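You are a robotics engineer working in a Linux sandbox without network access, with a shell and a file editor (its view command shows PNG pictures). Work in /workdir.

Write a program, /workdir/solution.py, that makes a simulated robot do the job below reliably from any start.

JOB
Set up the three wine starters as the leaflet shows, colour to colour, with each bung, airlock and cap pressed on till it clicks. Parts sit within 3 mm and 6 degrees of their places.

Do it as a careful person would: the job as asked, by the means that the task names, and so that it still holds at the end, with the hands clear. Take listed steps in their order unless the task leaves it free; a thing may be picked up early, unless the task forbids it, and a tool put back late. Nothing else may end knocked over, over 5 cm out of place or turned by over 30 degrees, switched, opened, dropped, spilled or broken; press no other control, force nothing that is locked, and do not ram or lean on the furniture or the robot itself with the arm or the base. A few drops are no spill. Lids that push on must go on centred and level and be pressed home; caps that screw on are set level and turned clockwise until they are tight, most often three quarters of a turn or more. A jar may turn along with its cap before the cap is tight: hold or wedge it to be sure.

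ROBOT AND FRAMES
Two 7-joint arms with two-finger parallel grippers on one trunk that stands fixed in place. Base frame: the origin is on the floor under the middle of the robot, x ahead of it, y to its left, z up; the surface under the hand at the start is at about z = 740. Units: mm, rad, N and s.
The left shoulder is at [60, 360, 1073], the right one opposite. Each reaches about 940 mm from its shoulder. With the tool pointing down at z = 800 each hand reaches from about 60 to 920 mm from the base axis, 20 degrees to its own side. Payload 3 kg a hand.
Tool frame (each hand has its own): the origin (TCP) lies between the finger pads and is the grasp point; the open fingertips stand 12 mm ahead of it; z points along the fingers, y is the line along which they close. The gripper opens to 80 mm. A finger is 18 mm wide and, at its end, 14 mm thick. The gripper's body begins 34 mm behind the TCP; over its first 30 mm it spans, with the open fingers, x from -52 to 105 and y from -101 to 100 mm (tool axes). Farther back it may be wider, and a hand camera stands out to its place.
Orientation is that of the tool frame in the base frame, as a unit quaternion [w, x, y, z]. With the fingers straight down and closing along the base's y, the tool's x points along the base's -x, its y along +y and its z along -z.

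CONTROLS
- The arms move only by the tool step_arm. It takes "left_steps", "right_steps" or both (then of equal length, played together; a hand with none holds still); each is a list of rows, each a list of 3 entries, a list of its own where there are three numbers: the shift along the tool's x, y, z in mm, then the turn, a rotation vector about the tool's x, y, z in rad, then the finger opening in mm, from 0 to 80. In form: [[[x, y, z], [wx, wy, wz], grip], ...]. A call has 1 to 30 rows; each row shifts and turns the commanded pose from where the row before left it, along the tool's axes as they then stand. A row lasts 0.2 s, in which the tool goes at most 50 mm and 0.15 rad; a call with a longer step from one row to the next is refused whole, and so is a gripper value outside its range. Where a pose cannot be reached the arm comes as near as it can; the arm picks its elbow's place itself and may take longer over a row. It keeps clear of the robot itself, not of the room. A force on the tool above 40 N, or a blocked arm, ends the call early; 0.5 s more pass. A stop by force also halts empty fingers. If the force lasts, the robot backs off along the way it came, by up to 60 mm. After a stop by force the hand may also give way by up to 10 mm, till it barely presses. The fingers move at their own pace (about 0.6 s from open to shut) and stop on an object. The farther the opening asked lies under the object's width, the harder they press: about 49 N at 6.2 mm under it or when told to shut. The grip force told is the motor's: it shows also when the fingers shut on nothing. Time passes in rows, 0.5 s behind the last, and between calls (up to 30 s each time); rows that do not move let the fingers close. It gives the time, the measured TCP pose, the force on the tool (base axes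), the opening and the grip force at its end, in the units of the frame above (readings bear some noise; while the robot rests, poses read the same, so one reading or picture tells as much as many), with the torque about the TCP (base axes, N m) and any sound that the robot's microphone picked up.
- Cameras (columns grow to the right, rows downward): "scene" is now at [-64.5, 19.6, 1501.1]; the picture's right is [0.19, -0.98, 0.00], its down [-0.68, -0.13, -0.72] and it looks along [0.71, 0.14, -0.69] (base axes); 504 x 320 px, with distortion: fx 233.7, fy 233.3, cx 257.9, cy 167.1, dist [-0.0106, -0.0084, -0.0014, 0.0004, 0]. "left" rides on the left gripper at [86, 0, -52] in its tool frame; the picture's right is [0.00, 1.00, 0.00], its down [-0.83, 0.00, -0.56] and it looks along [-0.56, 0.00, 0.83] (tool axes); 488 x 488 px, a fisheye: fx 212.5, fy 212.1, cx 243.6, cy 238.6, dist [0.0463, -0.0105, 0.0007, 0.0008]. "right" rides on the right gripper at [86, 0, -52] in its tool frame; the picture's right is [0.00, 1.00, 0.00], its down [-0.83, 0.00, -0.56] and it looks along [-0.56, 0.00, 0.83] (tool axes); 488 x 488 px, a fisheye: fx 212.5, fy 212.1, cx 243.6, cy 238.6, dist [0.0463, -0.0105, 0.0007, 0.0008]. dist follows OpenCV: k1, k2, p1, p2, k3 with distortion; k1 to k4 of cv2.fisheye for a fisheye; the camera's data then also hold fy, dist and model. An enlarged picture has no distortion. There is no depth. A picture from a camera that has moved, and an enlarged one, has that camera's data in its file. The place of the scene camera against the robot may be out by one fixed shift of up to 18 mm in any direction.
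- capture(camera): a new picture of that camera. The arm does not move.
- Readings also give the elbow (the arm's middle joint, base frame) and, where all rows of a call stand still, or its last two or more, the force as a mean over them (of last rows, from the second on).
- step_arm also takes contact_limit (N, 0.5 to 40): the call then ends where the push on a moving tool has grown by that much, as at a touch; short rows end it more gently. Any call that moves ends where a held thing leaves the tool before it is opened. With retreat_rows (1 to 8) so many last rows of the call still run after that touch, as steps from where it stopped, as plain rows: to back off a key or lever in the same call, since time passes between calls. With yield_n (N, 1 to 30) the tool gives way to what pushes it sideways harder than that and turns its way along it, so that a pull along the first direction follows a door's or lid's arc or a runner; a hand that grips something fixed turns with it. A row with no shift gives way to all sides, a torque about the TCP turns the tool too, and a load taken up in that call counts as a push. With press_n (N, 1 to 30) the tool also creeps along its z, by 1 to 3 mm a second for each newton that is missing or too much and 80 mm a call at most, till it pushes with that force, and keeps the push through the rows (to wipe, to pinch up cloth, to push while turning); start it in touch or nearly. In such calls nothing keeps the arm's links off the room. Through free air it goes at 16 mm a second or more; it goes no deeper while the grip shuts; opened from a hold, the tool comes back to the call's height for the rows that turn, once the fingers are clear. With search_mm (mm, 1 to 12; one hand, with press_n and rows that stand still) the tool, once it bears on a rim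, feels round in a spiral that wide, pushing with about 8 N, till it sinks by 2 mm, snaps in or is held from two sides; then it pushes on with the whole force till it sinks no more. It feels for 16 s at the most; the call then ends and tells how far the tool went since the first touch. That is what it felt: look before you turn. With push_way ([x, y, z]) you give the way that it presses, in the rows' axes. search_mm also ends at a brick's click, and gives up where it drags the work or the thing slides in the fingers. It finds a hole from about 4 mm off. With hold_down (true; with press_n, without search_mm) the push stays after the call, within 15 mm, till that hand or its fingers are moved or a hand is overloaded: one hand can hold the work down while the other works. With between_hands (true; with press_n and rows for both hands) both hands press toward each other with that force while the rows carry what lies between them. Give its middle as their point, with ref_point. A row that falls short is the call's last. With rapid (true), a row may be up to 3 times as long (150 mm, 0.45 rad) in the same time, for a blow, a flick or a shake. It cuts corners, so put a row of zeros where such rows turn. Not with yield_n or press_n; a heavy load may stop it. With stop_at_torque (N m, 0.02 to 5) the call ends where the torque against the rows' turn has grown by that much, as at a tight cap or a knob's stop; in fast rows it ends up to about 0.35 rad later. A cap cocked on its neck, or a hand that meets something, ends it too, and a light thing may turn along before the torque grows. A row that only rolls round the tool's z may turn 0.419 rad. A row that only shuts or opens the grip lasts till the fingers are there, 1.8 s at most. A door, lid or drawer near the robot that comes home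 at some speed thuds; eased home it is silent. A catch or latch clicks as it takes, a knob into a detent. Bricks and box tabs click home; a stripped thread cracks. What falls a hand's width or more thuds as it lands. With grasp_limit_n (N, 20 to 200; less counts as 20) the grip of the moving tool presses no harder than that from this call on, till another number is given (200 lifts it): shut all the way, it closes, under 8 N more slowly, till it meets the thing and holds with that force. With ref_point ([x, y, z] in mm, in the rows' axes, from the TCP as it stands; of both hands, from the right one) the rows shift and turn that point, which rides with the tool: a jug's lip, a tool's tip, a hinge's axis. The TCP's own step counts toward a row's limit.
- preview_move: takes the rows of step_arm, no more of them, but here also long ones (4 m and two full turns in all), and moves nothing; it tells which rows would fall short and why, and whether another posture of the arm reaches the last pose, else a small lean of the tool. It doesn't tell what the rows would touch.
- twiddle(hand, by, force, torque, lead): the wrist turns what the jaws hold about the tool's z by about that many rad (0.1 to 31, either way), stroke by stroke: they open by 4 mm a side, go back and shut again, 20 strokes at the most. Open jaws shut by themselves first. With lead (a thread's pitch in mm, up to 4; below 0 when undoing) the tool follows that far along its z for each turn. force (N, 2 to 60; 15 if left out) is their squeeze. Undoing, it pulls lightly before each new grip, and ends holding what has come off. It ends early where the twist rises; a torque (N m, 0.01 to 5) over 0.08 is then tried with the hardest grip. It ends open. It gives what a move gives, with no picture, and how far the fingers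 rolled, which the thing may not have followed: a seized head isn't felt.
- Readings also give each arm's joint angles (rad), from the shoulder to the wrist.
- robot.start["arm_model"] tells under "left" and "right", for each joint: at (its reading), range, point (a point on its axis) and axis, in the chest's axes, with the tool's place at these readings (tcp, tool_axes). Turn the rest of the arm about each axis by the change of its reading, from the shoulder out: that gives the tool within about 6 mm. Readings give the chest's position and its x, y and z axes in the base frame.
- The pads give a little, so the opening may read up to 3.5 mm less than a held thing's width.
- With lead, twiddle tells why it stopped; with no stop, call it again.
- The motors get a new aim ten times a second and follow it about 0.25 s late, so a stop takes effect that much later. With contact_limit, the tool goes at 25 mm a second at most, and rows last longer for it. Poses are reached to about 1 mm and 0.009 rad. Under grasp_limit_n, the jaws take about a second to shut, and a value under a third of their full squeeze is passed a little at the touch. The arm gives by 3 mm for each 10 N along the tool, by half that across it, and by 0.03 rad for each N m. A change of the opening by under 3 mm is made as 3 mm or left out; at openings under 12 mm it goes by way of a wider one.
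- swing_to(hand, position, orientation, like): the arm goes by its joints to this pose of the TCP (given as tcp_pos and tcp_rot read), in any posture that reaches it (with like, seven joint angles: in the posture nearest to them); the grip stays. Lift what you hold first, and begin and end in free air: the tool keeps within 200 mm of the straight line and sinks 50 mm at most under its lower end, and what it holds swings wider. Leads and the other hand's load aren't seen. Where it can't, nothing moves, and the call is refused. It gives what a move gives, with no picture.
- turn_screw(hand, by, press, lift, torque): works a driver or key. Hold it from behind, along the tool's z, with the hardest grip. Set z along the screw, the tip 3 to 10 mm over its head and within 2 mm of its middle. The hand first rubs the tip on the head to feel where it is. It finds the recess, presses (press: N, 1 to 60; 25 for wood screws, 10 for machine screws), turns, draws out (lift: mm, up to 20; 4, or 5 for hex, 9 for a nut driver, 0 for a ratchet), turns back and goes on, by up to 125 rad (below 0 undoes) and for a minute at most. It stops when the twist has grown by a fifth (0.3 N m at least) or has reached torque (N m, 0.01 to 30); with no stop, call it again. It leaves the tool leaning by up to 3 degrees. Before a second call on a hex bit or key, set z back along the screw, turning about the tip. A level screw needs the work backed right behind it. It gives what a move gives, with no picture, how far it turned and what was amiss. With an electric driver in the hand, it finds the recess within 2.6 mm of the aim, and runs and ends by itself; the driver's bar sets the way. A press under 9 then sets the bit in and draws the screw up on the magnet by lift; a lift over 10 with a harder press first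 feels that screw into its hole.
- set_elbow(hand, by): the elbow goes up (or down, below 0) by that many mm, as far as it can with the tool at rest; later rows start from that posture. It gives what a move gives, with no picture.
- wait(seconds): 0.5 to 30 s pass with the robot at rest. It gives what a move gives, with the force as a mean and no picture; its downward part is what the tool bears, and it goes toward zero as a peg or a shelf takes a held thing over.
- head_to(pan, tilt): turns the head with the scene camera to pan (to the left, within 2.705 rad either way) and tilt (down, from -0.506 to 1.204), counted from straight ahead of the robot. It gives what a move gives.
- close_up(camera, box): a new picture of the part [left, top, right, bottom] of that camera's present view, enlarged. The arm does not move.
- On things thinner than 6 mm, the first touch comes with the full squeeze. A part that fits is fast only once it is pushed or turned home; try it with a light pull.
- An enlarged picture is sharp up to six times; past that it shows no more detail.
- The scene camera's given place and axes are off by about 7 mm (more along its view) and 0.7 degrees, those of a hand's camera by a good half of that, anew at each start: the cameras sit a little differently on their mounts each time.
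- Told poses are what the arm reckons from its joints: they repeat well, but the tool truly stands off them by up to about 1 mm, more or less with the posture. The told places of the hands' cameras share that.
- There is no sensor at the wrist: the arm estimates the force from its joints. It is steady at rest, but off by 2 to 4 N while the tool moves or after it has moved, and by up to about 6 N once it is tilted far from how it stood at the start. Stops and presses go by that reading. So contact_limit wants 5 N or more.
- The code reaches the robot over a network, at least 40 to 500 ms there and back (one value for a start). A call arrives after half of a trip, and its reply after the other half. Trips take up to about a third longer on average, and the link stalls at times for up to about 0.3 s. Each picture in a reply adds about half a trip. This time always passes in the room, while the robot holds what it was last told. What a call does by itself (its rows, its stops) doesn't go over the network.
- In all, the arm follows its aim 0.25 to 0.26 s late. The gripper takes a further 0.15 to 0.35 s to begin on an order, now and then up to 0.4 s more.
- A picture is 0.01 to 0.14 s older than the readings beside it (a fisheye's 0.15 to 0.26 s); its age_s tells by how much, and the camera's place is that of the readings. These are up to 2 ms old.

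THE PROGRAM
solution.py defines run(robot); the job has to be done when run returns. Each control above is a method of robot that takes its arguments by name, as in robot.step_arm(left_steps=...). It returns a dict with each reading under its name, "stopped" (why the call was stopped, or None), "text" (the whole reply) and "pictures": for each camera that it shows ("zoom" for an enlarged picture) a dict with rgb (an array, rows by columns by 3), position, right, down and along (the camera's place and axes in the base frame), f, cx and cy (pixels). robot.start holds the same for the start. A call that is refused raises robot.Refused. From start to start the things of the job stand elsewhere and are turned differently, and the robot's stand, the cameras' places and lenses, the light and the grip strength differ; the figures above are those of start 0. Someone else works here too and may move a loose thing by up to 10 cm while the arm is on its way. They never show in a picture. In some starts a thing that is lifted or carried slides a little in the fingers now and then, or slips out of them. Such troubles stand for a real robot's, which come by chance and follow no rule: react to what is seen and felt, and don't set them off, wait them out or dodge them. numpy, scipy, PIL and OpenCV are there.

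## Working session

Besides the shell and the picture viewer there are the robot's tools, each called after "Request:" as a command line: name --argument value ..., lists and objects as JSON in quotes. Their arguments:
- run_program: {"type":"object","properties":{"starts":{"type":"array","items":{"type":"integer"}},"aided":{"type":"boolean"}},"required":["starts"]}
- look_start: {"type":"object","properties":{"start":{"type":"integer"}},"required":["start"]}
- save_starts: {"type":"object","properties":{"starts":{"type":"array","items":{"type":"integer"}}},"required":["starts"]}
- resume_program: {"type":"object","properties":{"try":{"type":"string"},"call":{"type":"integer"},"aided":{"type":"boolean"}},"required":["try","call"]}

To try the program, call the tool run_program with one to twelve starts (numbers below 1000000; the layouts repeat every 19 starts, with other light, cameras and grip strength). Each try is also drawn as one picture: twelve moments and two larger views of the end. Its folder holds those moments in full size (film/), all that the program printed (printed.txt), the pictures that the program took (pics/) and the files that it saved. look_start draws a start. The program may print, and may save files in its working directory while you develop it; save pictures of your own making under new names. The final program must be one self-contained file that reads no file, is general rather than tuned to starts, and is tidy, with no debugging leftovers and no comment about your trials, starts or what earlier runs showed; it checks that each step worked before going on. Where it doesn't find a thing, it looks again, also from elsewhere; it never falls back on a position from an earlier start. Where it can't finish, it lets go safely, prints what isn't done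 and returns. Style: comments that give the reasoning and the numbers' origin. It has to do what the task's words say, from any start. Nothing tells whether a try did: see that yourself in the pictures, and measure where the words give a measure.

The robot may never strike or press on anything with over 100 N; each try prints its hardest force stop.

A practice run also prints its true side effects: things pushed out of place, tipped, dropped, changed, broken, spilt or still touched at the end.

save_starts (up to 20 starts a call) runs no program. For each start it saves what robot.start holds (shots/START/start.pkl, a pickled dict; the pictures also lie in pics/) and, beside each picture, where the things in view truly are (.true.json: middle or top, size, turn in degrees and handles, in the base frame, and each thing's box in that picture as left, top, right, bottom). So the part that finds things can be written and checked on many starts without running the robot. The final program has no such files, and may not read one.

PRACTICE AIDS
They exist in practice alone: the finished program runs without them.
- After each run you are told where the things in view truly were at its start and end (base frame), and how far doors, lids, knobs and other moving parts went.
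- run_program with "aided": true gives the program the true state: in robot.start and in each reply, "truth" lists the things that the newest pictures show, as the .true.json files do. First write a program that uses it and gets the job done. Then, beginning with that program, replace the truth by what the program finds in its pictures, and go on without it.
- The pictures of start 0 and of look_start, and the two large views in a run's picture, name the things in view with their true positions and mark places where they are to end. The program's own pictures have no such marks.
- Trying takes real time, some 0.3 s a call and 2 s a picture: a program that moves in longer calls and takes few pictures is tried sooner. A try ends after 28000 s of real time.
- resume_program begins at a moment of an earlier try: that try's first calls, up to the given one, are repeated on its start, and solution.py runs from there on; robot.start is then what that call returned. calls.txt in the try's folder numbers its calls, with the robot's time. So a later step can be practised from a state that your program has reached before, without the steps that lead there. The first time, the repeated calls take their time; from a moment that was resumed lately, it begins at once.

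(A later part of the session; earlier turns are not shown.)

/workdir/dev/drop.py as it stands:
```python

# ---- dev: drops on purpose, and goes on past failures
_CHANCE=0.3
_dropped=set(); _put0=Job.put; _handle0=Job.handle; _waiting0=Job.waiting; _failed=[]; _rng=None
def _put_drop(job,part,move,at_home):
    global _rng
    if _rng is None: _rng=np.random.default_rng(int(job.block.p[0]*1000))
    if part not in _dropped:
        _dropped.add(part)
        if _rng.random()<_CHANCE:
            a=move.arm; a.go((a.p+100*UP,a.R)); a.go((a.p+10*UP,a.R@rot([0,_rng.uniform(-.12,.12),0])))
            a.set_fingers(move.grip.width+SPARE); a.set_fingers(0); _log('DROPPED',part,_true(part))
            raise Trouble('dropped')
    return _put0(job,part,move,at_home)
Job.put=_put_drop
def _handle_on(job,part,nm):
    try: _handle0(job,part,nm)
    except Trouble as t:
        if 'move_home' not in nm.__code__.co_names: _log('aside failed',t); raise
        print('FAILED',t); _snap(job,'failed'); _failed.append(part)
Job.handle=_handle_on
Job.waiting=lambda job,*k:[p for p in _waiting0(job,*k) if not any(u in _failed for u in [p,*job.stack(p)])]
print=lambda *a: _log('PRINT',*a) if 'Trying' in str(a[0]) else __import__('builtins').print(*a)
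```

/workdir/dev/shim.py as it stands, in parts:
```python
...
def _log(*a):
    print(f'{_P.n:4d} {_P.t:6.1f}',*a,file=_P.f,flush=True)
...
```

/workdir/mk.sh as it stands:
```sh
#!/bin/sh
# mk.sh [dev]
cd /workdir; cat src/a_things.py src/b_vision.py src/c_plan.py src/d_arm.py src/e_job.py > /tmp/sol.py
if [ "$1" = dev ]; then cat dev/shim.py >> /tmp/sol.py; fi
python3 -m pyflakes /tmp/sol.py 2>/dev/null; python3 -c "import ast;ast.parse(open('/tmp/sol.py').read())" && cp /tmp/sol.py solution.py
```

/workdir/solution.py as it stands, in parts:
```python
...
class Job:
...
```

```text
    share, _, arm.mount = fit_block(block, views, [], calibrate=True)
                          ~~~~~~~~~^^^^^^^^^^^^^^^^^^^^^^^^^^^^^^^^^^
  File "solution.py", line 1778, in fit_block
    old=block.p.copy(); r=_fb(block,*a,**k); _log('    fit_block',round(r[0],2),r[1],'moved',(block.p-old).round(1)); return r
                                             ~~~~^^^^^^^^^^^^^^^^^^^^^^^^^^^^^^^^^^^^^^^^^^^^^^^^^^^^^^^^^^^^^^^^^^^
  File "solution.py", line 1706, in _log
    print(f'{_P.n:4d} {_P.t:6.1f}',*a,file=_P.f,flush=True)
    ~~~~~^^^^^^^^^^^^^^^^^^^^^^^^^^^^^^^^^^^^^^^^^^^^^^^^^^
TypeError: <lambda>() got an unexpected keyword argument 'file'

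During handling of the above exception, another exception occurred:

Traceback (most recent call last):
  File "solution.py", line 1800, in run
    _log(_tb.format_exc()); print(_tb.format_exc()[-700:])
    ~~~~^^^^^^^^^^^^^^^^^^
  File "solution.py", line 1706, in _log
    print(f'{_P.n:4d} {_P.t:6.1f}',*a,file=_P.f,flush=True)
    ~~~~~^^^^^^^^^^^^^^^^^^^^^^^^^^^^^^^^^^^^^^^^^^^^^^^^^^
TypeError: <lambda>() got an unexpected keyword argument 'file'
```

```bash
cd /workdir; sed -i '/^print=lambda/d' dev/drop.py; cat >> dev/shim.py <<'E'
import builtins as _bi
def print(*a,**k):
    if not k and 'Trying' in str(a[0]): _log('PRINT',str(a[0])[:150])
    else: _bi.print(*a,**k)
E
./mk.sh dev; cat dev/drop.py >> solution.py; cat >> solution.py <<'E'
_CHANCE=1.0
_w1=Job.waiting
Job.waiting=lambda job,*k:[] if len(job.home)>=2 else _w1(job,*k)
E
python3 -c "import ast;ast.parse(open('solution.py').read())"
```

```text
(no output)
```

Request:
run_program --starts '[4]' --aided true

```text
start 4: the program ran to its end; ended at 789 s after 419 calls; force stops 0; side effects: none; picture: runs/022_start4/film.png
truly, at the start (base frame, mm): bottle warming block middle [523.0, 246.0, 770.0], turned 89.0 degrees; damson starter bottle middle [690.0, 176.0, 800.0], turned -28.0 degrees; elderflower starter bottle middle [571.0, 642.0, 800.0], turned 127.0 degrees; bilberry starter bottle middle [498.0, 514.0, 800.0], turned -66.0 degrees; dial thermometer middle [683.0, 50.0, 758.0], turned -61.0 degrees; red bung middle [476.0, -162.0, 779.0], turned -95.0 degrees; red airlock middle [536.0, -115.0, 799.0], turned -95.0 degrees; red airlock cap middle [711.0, 584.0, 748.0], turned 43.0 degrees; yellow bung middle [485.0, -59.0, 779.0], turned -95.0 degrees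; yellow airlock middle [532.0, -167.0, 799.0], turned -95.0 degrees; yellow airlock cap middle [637.0, 429.0, 748.0], turned 39.0 degrees; blue bung middle [481.0, -110.0, 779.0], turned -95.0 degrees; blue airlock middle [541.0, -63.0, 799.0], turned -95.0 degrees; blue airlock cap middle [370.0, 497.0, 748.0], turned -160.0 degrees; draining block middle [506.0, -139.0, 760.0], turned -95.0 degrees
truly, at the end (base frame, mm): bottle warming block middle [523.0, 246.0, 770.0], turned 89.0 degrees; damson starter bottle middle [783.0, 181.0, 768.0], turned -87.0 degrees; elderflower starter bottle middle [523.0, 227.0, 824.0], turned -38.0 degrees; bilberry starter bottle middle [429.0, 435.0, 767.0], turned -52.0 degrees; dial thermometer middle [683.0, 50.0, 758.0], turned -61.0 degrees; red bung middle [477.0, -162.0, 779.0], turned -95.0 degrees; red airlock middle [537.0, -115.0, 799.0], turned -95.0 degrees; red airlock cap middle [711.0, 584.0, 748.0], turned 43.0 degrees; yellow bung middle [523.0, 227.0, 884.0], turned -65.0 degrees; yellow airlock middle [532.0, -167.0, 799.0], turned -95.0 degrees; yellow airlock cap middle [637.0, 429.0, 748.0], turned 39.0 degrees; blue bung middle [481.0, -110.0, 779.0], turned -95.0 degrees; blue airlock middle [542.0, -63.0, 799.0], turned -95.0 degrees; blue airlock cap middle [370.0, 497.0, 748.0], turned -160.0 degrees
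FAILED no grip reaches the red bottle
FAILED the blue bottle could not be put in place
The three starters and the thermometer are set up.
```

```bash
cd /workdir && wc -l src/*.py && cat runs/022_start4/log.txt | tail -120
```

```text
  335 src/a_things.py
  561 src/b_vision.py
  254 src/c_plan.py
  162 src/d_arm.py
  366 src/e_job.py
 1678 total
 218  400.6 taken [496.8 513.8 800. ] lean 0.0 err [-1.2 -1.2  0. ] tilt 0 age 0 w 32.6
 221  404.6    [step_arm lim=None] stop=None heard=thud F=[-0.2, 0.0, -1.1] z=964.4 w=42.5
 222  406.6 DROPPED blue bottle {'name': 'bilberry starter bottle', 'centre': [429.0, 435.0, 767.0], 'size': [56.0, 56.0, 120.0], 'yaw': -52.0, 'tilt': 91, 'foot_top_z': [731.0, 803.0], 'n': 222}
 222  406.6 PRINT Trying again: dropped.
 231  421.0     is_there blue bottle 0.5 
 231  421.0 located blue bottle [427.3 436.  768. ] lean 91.2 err [-1.7  1.   1. ] tilt 91 age 0 cpu 3
 231  421.0 plan blue bottle  4.21 left slant 115 h 114.2 w 32 spins [180. 180.] to [500. 490. 768.] 1.57 cpu 2.2
 235  431.5     fit blue bottle [  0.57 105.  ] moved [-4.1 -3.1  0.4] 1.2
 235  431.5     is_there blue bottle 0.43 
 237  436.2    [step_arm lim=6.0] stop=the force on the tool changed by as much as  heard=None F=[0.4, 2.2, 0.3] z=775.5 w=42.2
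 238  437.4    [step_arm lim=6.0] stop=the force on the tool changed by as much as  heard=None F=[-0.2, 1.5, 0.7] z=775.7 w=42.2
 238  437.4 take TROUBLE the fingers met something on their way to the blue bottle
 238  437.4 PRINT Trying again: the fingers met something on their way to the blue bottle.
 247  453.3     is_there blue bottle 0.44 
 247  453.3 located blue bottle [427.  436.1 768.3] lean 90.3 err [-2.   1.1  1.3] tilt 91 age 0 cpu 3
 247  453.3 plan blue bottle  5.71 left slant 115 h 114.2 w 32 spins [180. 180.] to [500. 490. 768.] 1.57 cpu 2.2
 251  466.3     fit blue bottle [  0.59 105.  ] moved [-3.7 -3.2  0.2] 0.6
 251  466.3     is_there blue bottle 0.44 
 253  471.1    [step_arm lim=6.0] stop=the force on the tool changed by as much as  heard=None F=[-0.4, 3.2, 1.7] z=776.0 w=42.2
 254  472.2    [step_arm lim=6.0] stop=the force on the tool changed by as much as  heard=None F=[0.2, 3.8, 1.2] z=775.9 w=42.2
 254  472.2 take TROUBLE the fingers met something on their way to the blue bottle
 254  472.2 PRINT Trying again: the fingers met something on their way to the blue bottle.
 263  488.1     is_there blue bottle 0.45 
 263  488.1 located blue bottle [427.5 435.5 768.3] lean 90.4 err [-1.5  0.5  1.3] tilt 91 age 0 cpu 4
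 263  488.1 plan blue bottle  6.19 left slant -105 h 112.8 w 32 spins [0. 0.] to [500. 490. 768.] 1.57 cpu 2.3
 267  500.4     fit blue bottle [  0.67 133.  ] moved [ 1.2  1.  -1.1] 3.8
 267  500.4     is_there blue bottle 0.39 
 269  506.3    [step_arm lim=6.0] stop=the force on the tool changed by as much as  heard=None F=[-0.3, 0.8, 0.4] z=765.1 w=42.2
 272  507.5     fit blue bottle [  0. 214.] moved [0. 0. 0.] 0.0
 272  507.5     is_there blue bottle -0.01 WRONG
 272  507.5 take TROUBLE the blue bottle is not where it was
 272  507.5 PRINT Trying again: the blue bottle is not where it was.
 280  518.5     is_there blue bottle 0.46 
 280  518.5 located blue bottle [426.9 436.2 768.3] lean 90.4 err [-2.1  1.2  1.3] tilt 91 age 0 cpu 4
 280  518.5 plan blue bottle  7.21 left slant 115 h 114.2 w 32 spins [180. 180.] to [500. 490. 768.] 1.57 cpu 2.3
 284  531.7     fit blue bottle [  0.59 107.  ] moved [-4.  -3.3  0.2] 0.7
 284  531.7     is_there blue bottle 0.43 
 286  536.7    [step_arm lim=6.0] stop=the force on the tool changed by as much as  heard=None F=[-0.5, 2.5, 0.6] z=776.1 w=42.2
 287  537.8    [step_arm lim=6.0] stop=the force on the tool changed by as much as  heard=None F=[-0.3, 1.0, -1.0] z=776.2 w=42.2
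 287  537.8 take TROUBLE the fingers met something on their way to the blue bottle
 287  537.8 PRINT Trying again: the fingers met something on their way to the blue bottle.
 294  552.6    swing left from [0.436, -0.618, -0.579, 2.525, -0.347, 1.178, -2.531] to [-0.229, -0.511, 0.012, 2.538, 0.005, 1.121, -2.838]
 298  557.7     is_there blue bottle 0.45 
 298  557.7 located blue bottle [427.7 435.2 768.3] lean 90.4 err [-1.3  0.2  1.3] tilt 91 age 0 cpu 4
 298  557.7 plan blue bottle  7.69 left slant -105 h 112.8 w 32 spins [0. 0.] to [500. 490. 768.] 1.57 cpu 2.3
 302  569.9     fit blue bottle [  0.67 134.  ] moved [ 0.5  1.4 -1.1] 3.7
 302  569.9     is_there blue bottle 0.4 
 304  575.7    [step_arm lim=6.0] stop=the force on the tool changed by as much as  heard=None F=[-1.3, 0.4, 2.0] z=765.3 w=42.2
 305  577.0 take TROUBLE the fingers met something on their way to the blue bottle
 305  577.0 PRINT Trying again: the fingers met something on their way to the blue bottle.
 313  587.5     is_there blue bottle 0.45 
 313  587.5 located blue bottle [427.3 435.8 768.3] lean 90.5 err [-1.7  0.8  1.3] tilt 91 age 0 cpu 3
 313  587.5 plan blue bottle  8.71 left slant 115 h 114.2 w 32 spins [180. 180.] to [500. 490. 768.] 1.57 cpu 2.2
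 317  600.7     fit blue bottle [  0.57 110.  ] moved [-4.  -2.7  0.2] 0.9
 317  600.7     is_there blue bottle 0.44 
 319  605.4    [step_arm lim=6.0] stop=the force on the tool changed by as much as  heard=None F=[-1.5, 1.1, 0.9] z=776.6 w=42.2
 320  606.6    [step_arm lim=6.0] stop=the force on the tool changed by as much as  heard=None F=[1.6, 3.4, 1.8] z=776.3 w=42.2
 320  606.6 take TROUBLE the fingers met something on their way to the blue bottle
 320  606.6 PRINT Trying again: the fingers met something on their way to the blue bottle.
 329  622.7     is_there blue bottle 0.43 
 329  622.7 located blue bottle [426.1 437.2 768.3] lean 90.3 err [-2.9  2.2  1.3] tilt 91 age 0 cpu 4
 329  622.7 plan blue bottle  9.17 left slant -105 h 112.8 w 32 spins [0. 0.] to [500. 490. 768.] 1.57 cpu 2.3
 333  635.0     fit blue bottle [  0.67 133.  ] moved [ 2.3 -0.4 -1.2] 4.2
 333  635.0     is_there blue bottle 0.38 
 337  640.8     fit blue bottle [  0. 215.] moved [0. 0. 0.] 0.0
 337  640.8     is_there blue bottle -0.02 WRONG
 337  640.8 take TROUBLE the blue bottle is not where it was
 337  640.8 PRINT Trying again: the blue bottle is not where it was.
 345  652.0     is_there blue bottle 0.45 
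 345  652.0 located blue bottle [426.8 436.5 768.3] lean 90.3 err [-2.2  1.5  1.3] tilt 91 age 0 cpu 4
 345  652.0 plan blue bottle  10.21 left slant 115 h 114.2 w 32 spins [180. 180.] to [500. 490. 768.] 1.57 cpu 2.4
 349  665.4     fit blue bottle [  0.6 104. ] moved [-3.4 -3.3  0.2] 0.6
 349  665.4     is_there blue bottle 0.44 
 351  670.1    [step_arm lim=6.0] stop=the force on the tool changed by as much as  heard=None F=[-1.8, 2.7, 1.2] z=776.3 w=42.2
 352  671.3    [step_arm lim=6.0] stop=the force on the tool changed by as much as  heard=None F=[0.1, 2.0, -0.1] z=776.4 w=42.2
 352  671.3 take TROUBLE the fingers met something on their way to the blue bottle
 352  671.3 PRINT Trying again: the fingers met something on their way to the blue bottle.
 361  687.2     is_there blue bottle 0.44 
 361  687.2 located blue bottle [427.1 436.  768.3] lean 90.3 err [-1.9  1.   1.3] tilt 91 age 0 cpu 4
 361  687.2 plan blue bottle  10.67 left slant -105 h 112.8 w 32 spins [0. 0.] to [500. 490. 768.] 1.57 cpu 2.3
 365  699.5     fit blue bottle [  0.65 133.  ] moved [ 1.5  1.  -1.2] 4.2
 365  699.5     is_there blue bottle 0.37 
 369  705.2     fit blue bottle [  0. 214.] moved [0. 0. 0.] 0.0
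 369  705.2     is_there blue bottle 0.03 WRONG
 369  705.2 take TROUBLE the blue bottle is not where it was
 369  705.2 PRINT Trying again: the blue bottle is not where it was.
 369  705.2 plan yellow bung  1.37 right slant 20 h 30.4 w 36 spins [130. 210.] to [519. 228. 870.] 0.0 cpu 0.4
 375  722.6     fit yellow bung [ 1. 93.] moved [ 1.4 -1.1  0. ] 0.0
 375  722.6     is_there yellow bung 0.69 
 379  727.7     fit yellow bung [ 0.93 92.  ] moved [ 0.6 -0.2  0. ] 0.0
 379  727.7     is_there yellow bung 0.69 
 380  730.0 taken [485.8 -59.3 779.5] lean 0.0 err [ 0.8 -0.3 -0.5] tilt 0 age 0 w 28.1
 383  734.6    [step_arm lim=None] stop=None heard=thud F=[1.0, 1.3, 0.0] z=905.5 w=45.9
 384  736.4 DROPPED yellow bung {'name': 'yellow bung', 'centre': [486.0, -59.0, 779.0], 'size': [36.0, 36.0, 27.0], 'yaw': -115.0, 'tilt': 0, 'foot_top_z': [766.0, 793.0], 'n': 384}
 384  736.4 PRINT Trying again: dropped.
 393  748.7     is_there yellow bung 0.79 
 393  748.7 located yellow bung [485.1 -58.2 779.5] lean 0.0 err [-0.9  0.8  0.5] tilt 0 age 0 cpu 3
 393  748.7 plan yellow bung  2.01 right slant -10 h 29.4 w 36 spins [310.   0.] to [519. 228. 870.] 0.0 cpu 0.5
 397  756.5     fit yellow bung [ 1. 87.] moved [1.2 0.9 0. ] 0.0
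 397  756.5     is_there yellow bung 0.68 
 401  761.6     fit yellow bung [ 1. 87.] moved [-1.3  1.1  0. ] 0.0
 401  761.6     is_there yellow bung 0.67 
 402  764.2 taken [485.4 -55.8 779.5] lean 0.0 err [-1.6  2.2 -0.5] tilt 0 age 0 w 28.9
 406  769.0     fit yellow bung [ 0.9 89. ] moved [ 3.4  1.  -1.3] 1.4
 406  769.0     is_there yellow bung 0.62 
 406  769.0     fit_block 0.95 478 moved [2.9 0.5 0. ]
 406  769.0     fit yellow bottle [  0.81 249.  ] moved [0.3 0.3 0. ] 0.0
 409  770.8     fit yellow bung [ 0.91 87.  ] moved [ 3.  -0.  -1.2] 0.4
 409  770.8     is_there yellow bung 0.63 
 409  770.8     fit_block 0.95 493 moved [0.1 0.  0. ]
 409  770.8     fit yellow bottle [  0.81 253.  ] moved [0.2 0.3 0. ] 0.0
 410  772.6 aimed [523.4 228.7 917.7] lean 0.3 err [-2.6  0.7 -0.3] tilt 2 age 0  slid(tool) [-0.3  0.5  0.4] REL ahead -3.9 across 0.0
 411  775.0    [step_arm lim=6.0] stop=the force on the tool changed by as much as  heard=None F=[1.5, 1.3, 1.6] z=912.9 w=34.8
 412  776.9    [step_arm lim=6.0] stop=the force on the tool changed by as much as  heard=None F=[0.0, 1.9, 1.4] z=900.8 w=34.8
 412  776.9 lowered True [522.7 228.7 884.8] lean 0.2 err [-2.3  0.7 -0.2] tilt 2 age 0 over 1.3
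 413  779.6    [step_arm lim=24.0] stop=the force on the tool changed by as much as  heard=snap F=[0.2, 2.7, -0.3] z=899.4 w=34.8
 413  779.6 pressed True [523.4 229.7 883.4] lean 0.4 err [-1.6  0.7 -0.6] tilt 1 age 0
 417  782.5     fit yellow bung [ 1. 89.] moved [-0.5 -0.6  0. ] 0.0
 417  782.5     is_there yellow bung 0.68 
 417  782.5 put [522.8 228.1 883.5] lean 0.0 err [-0.2  1.1 -0.5] tilt 0 age 0
```

```bash
cd /workdir && cat src/e_job.py
```

```text
# ----------------------------------------------------------------------------- the job

class Job:
    HOVER = 45.0                      # over a part, to look at it before taking it
    PRESSES = (24.0, 30.0, 35.0)      # N, tried in turn; the arm itself gives up at 40
    TRIES = 10                        # moves for one part, detours and mishaps included

    def __init__(self, robot):
        self.robot = robot
        self.arms = [Arm(robot, side) for side in ("left", "right")]
        self.parts = {}               # by kind and colour, each where it was last seen
        self.home, self.lost = [], []
        self.block = self.drainer = self.leaflet = self.table = None

    def things(self, *but):
        things = [*self.block.things(), self.drainer, self.leaflet, *self.parts.values()] if self.block else []
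        return [thing for thing in things if thing is not None and thing not in but]

    def ground(self):
        return Relief([self.block.plate, self.drainer])

    def stack(self, part):
        """What carries the part when it is home, from the block upward."""
        if part.kind is THERMOMETER:
            return [self.block.pocket]
        return [self.block.rings[part.colour]] + [self.parts[k, part.colour] for k in STACK[:STACK.index(part.kind)]]

    def goal(self, part):
        return Body(part.kind, part.colour, at_height(self.stack(part)[-1].p, TABLE + part.kind.seat))

    # ------------------------------------------------------------------------- the two arms

    def park(self, arm):
        """High and out at its own side, where the other arm does not come."""
        arm.travel(np.array([400, arm.linkage.side * 500, 1080]), tool_axes(0), self.things())
        arm.busy = False

    def use(self, arm):
        for other in self.arms:
            if other.busy and other is not arm:
                self.park(other)
        arm.busy = True

    # ------------------------------------------------------------------------- finding things

    def tour(self, places):
        """Views by each arm from (x, y to its own side, yaw), from higher than anything on the table."""
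        views = {arm: [] for arm in self.arms}
        for arm in self.arms:
            self.use(arm)
            for x, y, yaw in places:
                side = arm.linkage.side
                arm.travel(np.array([x, side * y, 1080]), tool_axes(side * yaw), self.things())
                views[arm].append(arm.look())
        return views

    def calibrate(self, arm, block):
        """Finds how the camera sits on the hand, from views of the rings at three yaws and two heights.

        The hand stays over the bottles, which are 120 high, and short of where the leaflet can be.
        """
        side, shoulder = arm.linkage.side, at_height(arm.linkage.shoulder, 0)
        reach = np.array([np.clip(block.p[0], 400, 620), block.p[1], 0]) - shoulder
        over = shoulder + reach * min(1, 680 / norm(reach))
        self.use(arm)
        views = []
        for p, yaw in (((680, side * 250, 1080), -2.0), (over + 1010 * UP, -2.6), (over + 940 * UP, -1.0),
                       (over + 1010 * UP, 0.6)):
            arm.go((np.array(p, float), tool_axes(side * yaw)))
            views.append(arm.look())
        share, _, arm.mount = fit_block(block, views, [], calibrate=True)
        if share < 0.5:
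            raise Trouble("the rings of the warming block do not show clearly")
        return views

    def survey(self):
        """Calibrates both cameras and finds everything; where something is missing, it looks again from elsewhere."""
        views = {arm: [arm.view(self.robot.start["pictures"][arm.side])] for arm in self.arms}
        for arm in self.arms:
            arm.go((at_height(arm.p, 1080), arm.R))
            self.park(arm)
            views[arm].append(arm.look())
        for places in ([(500, 150, 0.0)], [(650, 0, -1.5), (400, 300, -1.5)], None):
            block = find_block(sum(views.values(), []))
            if block or not places:
                break
            views = self.tour(places)
        if not block:
            raise Trouble("the warming block was not found")
        for arm in self.arms:
            views[arm] += self.calibrate(arm, block)
            for view in views[arm]:
                view.remount(arm.mount)
        views = sum(views.values(), [])
        for places in ([(600, 400, 0.0), (650, 50, 0.0)], [(400, 100, -1.5), (700, 450, -2.5)], None):
            try:
                return self.take_stock(block, views)
            except Trouble:
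                if not places:
                    raise
                views += sum(self.tour(places).values(), [])

    def take_stock(self, block, views):
        """The plainest parts come first, so that their colour is not taken for that of a fainter one."""
        parts, scene = [], block.things()
        for kind, least in ((BUNG, 0.55), (CAP, 0.6), (BOTTLE, 0.25)):
            for colour in COLOURS:
                found = candidates(Body(kind, colour, (0, 0, TABLE + kind.found_at)), views, scene + parts)
                if not found or found[0][0] < least:
                    raise Trouble(f"the {colour} {kind.name} was not found")
                fit_resting(found[0][1], views, scene + parts)
                parts.append(found[0][1])
        airlocks = find_airlocks(parts[:3], views, scene + parts)
        if not airlocks:
            raise Trouble("the airlocks were not found")
        drainer = draining_block(parts[:3], airlocks)
        parts += airlocks
        card = find_leaflet(views, scene + parts + [drainer], beyond=block.p[0])
        if not card:
            raise Trouble("the leaflet was not found")
        self.block, self.drainer, self.leaflet = block, drainer, card
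        self.parts = {(part.kind, part.colour): part for part in parts}
        self.table = find_table(views, self.things())
        # From afar the thermometer is only a hint. It is looked at closely when its turn comes.
        thermometer = Body(THERMOMETER, None, (0, 0, 0), frame(0.0, np.pi))
        spot = likeliest_spot(thermometer, views, self.things(), self.ground(), self.table, [])
        thermometer.p = spot + THERMOMETER.height * UP
        self.parts[THERMOMETER, None] = thermometer
        self.lost.append(thermometer)

    def locate(self, part):
        """Finds a part anew: where it last was, then at the likeliest spots round there, then all over the table."""
        scene, spot, half, tried, views = self.things(part), part.point(part.kind.bulk), part.size + 25, [], []
        for attempt in range(8):
            spot = at_height(spot, self.ground().height(spot, 1))
            arm, poses = plan_views(self.arms, spot, Relief(scene))
            close = []
            for pose in poses:
                self.use(arm)
                arm.travel(*pose, self.things())
                views.append(arm.look())
                close.append(arm.look_closely(views[-1], Box(spot + 25 * UP, (half, half, 25)).skin(200)))
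            body = recognise(part, spot, close, scene, self.ground()) if close else None
            if body:
                part.p, part.R = body.p, body.R
                self.lost.remove(part)
                return
            tried.append(spot)
            if attempt == 3 or not views:
                views += sum(self.tour([(450, 400, 0.0), (700, 350, -2.0), (600, 0, -1.0)]).values(), [])
            spot = likeliest_spot(part, views, scene, self.ground(), self.table, tried)
        raise Trouble(f"the {part} was not found again")

    def find_block_again(self, view):
        """Measures the block in a view, since the told poses stray by a millimetre from one posture to the next."""
        if fit_block(self.block, [view], self.things(), shift=5.0)[0] < 0.4:
            block = find_block([view])
            if block:
                self.block.place(block.p, block.yaw)
            if fit_block(self.block, [view], self.things(*self.home))[0] < 0.3:
                raise Trouble("the warming block does not show where it was")
        for part in self.home:
            part.p = at_height(self.stack(part)[0].p, part.p[2])

    # ------------------------------------------------------------------------- taking a part

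    def confirm(self, arm, part, within):
        """Measures a resting part anew; it has to lie within so many mm of where it was believed to be."""
        scene, before, close = self.things(part), part.copy(), [arm.look_closely(arm.look(), part.skin())]
        fit_resting(part, close, scene)
        if is_gone(part, close, scene) or norm(part.middle - before.middle) > within:
            self.lost.append(part)
            raise Trouble(f"the {part} is not where it was")

    def take(self, part, move):
        """Looks at the part from above it and again between the open fingers, as someone may move it till then."""
        arm = move.arm
        self.use(arm)
        arm.opening = move.grip.width + SPARE
        p, R = move.grip.pose(part, move.take_spin)
        arm.travel(p + self.HOVER * UP, R, self.things())
        self.confirm(arm, part, within=8)
        p, R = move.grip.pose(part, move.take_spin)
        arm.go((at_height(p, arm.p[2]), R))
        if not arm.lower(p, R):
            self.lost.append(part)
            raise Trouble(f"the fingers met something on their way to the {part}")
        self.confirm(arm, part, within=4)
        arm.set_fingers(0)
        if not arm.grips(move.grip):
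            raise Trouble(f"the fingers closed to {arm.width} mm on the {part}")
        across = arm.R[:, 1]      # the pads centre it
        part.p = part.p - across * (across @ (part.point(move.grip.height) - arm.p))
        arm.hold(part)

    # ------------------------------------------------------------------------- setting it down

    def aim(self, part, move, at_home, offset):
        """Looks at the part in the fingers, where it may have slid, and at its place; brings it straight over that."""
        arm, scene, under = move.arm, self.things(part), self.stack(part)[-2:]
        for _ in range(3):
            if not arm.grips(move.grip):
                raise Trouble(f"the {part} has slipped out")
            arm.hold(part)
            wide = arm.look()
            close = [arm.look_closely(wide, np.vstack([part.skin(), under[-1].skin() if at_home else part.p]))]
            fit_held(part, close, scene, arm.p, arm.R[:, 1])
            if is_gone(part, close, scene):
                raise Trouble(f"the {part} does not show in the fingers")
            arm.hold(part)
            if at_home:
                self.find_block_again(wide)
                if part.kind is not BOTTLE:
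                    fit(under, close, self.things(), (1.5, 1.5, 0), reaches=(3, 2, 1.2))
                move.place = self.goal(part)
                move.place.p += offset * unit(at_height(part.middle - wide.eye, 0))
            p, R = arm.pose_for(move.place)
            p = p + self.lift(part, at_home) * UP
            small = norm(p - arm.p) < 4 and norm(rotvec(arm.R.T @ R)) < 0.05
            arm.go((p, R))
            if small:
                return

    @staticmethod
    def lift(part, at_home):
        """How far over its place a part is held for aiming; the airlock would hide the bung's hole from nearer."""
        return (part.kind.entry + (30 if part.kind is AIRLOCK else 20)) if at_home else 35

    def lower_into(self, arm, part, place):
        """Down till it touches. Tells whether that is at its place or, for a part still to be pressed, half way in."""
        p, R = arm.pose_for(place)
        for limit in (arm.TOUCH, arm.TOUCH, 10.0):
            arm.feel(p - 5 * UP, R, limit)
            if part.p[2] - place.p[2] < (part.kind.entry / 2 if part.kind in CLICKING else 5):
                return True
        return False

    def press(self, arm):
        """Pushes down, harder each time, till a click is heard. The arm gives 0.7 mm for each newton."""
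        for force in self.PRESSES:
            if not arm.clicked:
                arm.feel(arm.p - (0.75 * force + 4) * UP, arm.R, force, step=2.0)
        return arm.clicked

    def put(self, part, move, at_home):
        arm = move.arm
        p, R = move.grip.pose(move.place, move.put_spin)
        arm.travel(p + self.lift(part, at_home) * UP, R, self.things(part))
        for offset in (0, 2, -2, 4, -4):     # along the camera's sight, which it judges least well
            self.aim(part, move, at_home, offset)
            arm.clicked = False
            if self.lower_into(arm, part, move.place):
                if not at_home or part.kind not in CLICKING or self.press(arm):
                    break
            arm.rise(move.place.p[2] + self.lift(part, at_home) - part.p[2])
        else:
            raise Trouble(f"the {part} did not go into its place")
        arm.let_go(move.grip.width + SPARE)
        part.p, part.R = move.place.p.copy(), move.place.R
        arm.rise(self.HOVER)
        if at_home:
            self.confirm(arm, part, within=5)
            self.home.append(part)
        else:
            self.lost.append(part)      # it may roll a little as it is let go

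    def recover(self, part, move, origin):
        """Frees the hand after a mishap: a part still held goes back where it came from."""
        arm = move.arm
        if arm.load and arm.grips(move.grip):
            p, R = move.grip.pose(origin, move.take_spin)
            arm.travel(p + self.HOVER * UP, R, self.things(part))
            arm.go((at_height(arm.pose_for(origin)[0], arm.p[2]), arm.pose_for(origin)[1]))
            self.lower_into(arm, part, origin)
            arm.let_go(move.grip.width + SPARE)
            part.p, part.R = origin.p, origin.R
        elif arm.load or arm.opening == 0:
            arm.let_go(move.grip.width + SPARE)
            part.p, part.R = at_height(part.p, TABLE), np.eye(3)
            if part not in self.lost:
                self.lost.append(part)

    # ------------------------------------------------------------------------- the steps

    def around_goal(self, part):
        return Relief(self.things(part, *self.stack(part)[1:]))

    def direct_move(self, part):
        return cheapest_moves(self.arms, [part], [self.goal(part)], Relief(self.things(part)), self.around_goal(part))[0]

    def move_home(self, part):
        """The move to its place or, where no one grip serves well at both ends, a detour; None once it is there."""
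        if part in self.home:
            return None
        move, now = self.direct_move(part), Relief(self.things(part))
        if move.cost > 5:
            move = min(move, cheapest_detour(self.arms, part, self.goal(part), now, now, self.around_goal(part),
                                             self.table))
        return move

    def move_aside(self, part, coming):
        """A detour for a part that would be hard to reach once the coming ones are home; None if it needs none."""
        now = Relief(self.things(part))
        later = Relief(self.things(part) + [self.goal(other) for other in coming])
        if taking_cost(self.arms, part, later) <= taking_cost(self.arms, part, now) + 4:
            return None
        return cheapest_detour(self.arms, part, self.goal(part), now, later, self.around_goal(part), self.table)

    def handle(self, part, next_move):
        """Makes the moves that next_move() asks for, till it asks for none."""
        for arm in self.arms:
            arm.linkage.shunned.clear()
        for _ in range(self.TRIES):
            if part in self.lost:
                self.locate(part)
            move, origin = next_move(), None
            if move is None:
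                return
            if not move.arm:
                raise Trouble(f"no grip reaches the {part}")
            try:
                self.take(part, move)
                origin = part.copy()
                self.put(part, move, at_home=norm(move.place.p - self.goal(part).p) < 1)
            except Trouble as trouble:
                print(f"Trying again: {trouble}.")
                move.arm.linkage.shunned.append((move.arm.p, move.arm.R))
                self.recover(part, move, origin)
        raise Trouble(f"the {part} could not be put in place")

    def waiting(self, *kinds):
        return [part for kind in kinds for part in self.parts.values() if part.kind is kind and part not in self.home]

    def do(self):
        """The leaflet's steps in their order. Within a step the order is free, and the easiest part goes first."""
        self.survey()
        for number, kind in enumerate(STEPS):
            for part in self.waiting(*STEPS[number + 1:]):
                with suppress(Trouble):      # it is tried again in its own step
                    self.handle(part, lambda: self.move_aside(part, self.waiting(kind)))
            while self.waiting(kind):
                part = min(self.waiting(kind), key=self.direct_move)
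                self.handle(part, lambda: self.move_home(part))

    def finish(self):
        """Takes the hands clear; what one of them still holds is first set down where it is."""
        for arm in self.arms:
            if arm.load:
                arm.feel(arm.p - (arm.load[0].skin()[:, 2].min() - TABLE) * UP, arm.R)
                arm.let_go(arm.width + SPARE)
            if arm.busy:
                self.park(arm)


def run(robot):
    job = Job(robot)
    try:
        job.do()
        print("The three starters and the thermometer are set up.")
    except (Trouble, robot.Refused) as trouble:
        print(f"Stopped: {trouble}.")
        print("Not done:", ", ".join(map(str, job.waiting(*STEPS))) or "everything")
    try:
        job.finish()
    except (Trouble, robot.Refused) as trouble:
        print(f"The hands could not be parked: {trouble}.")
```

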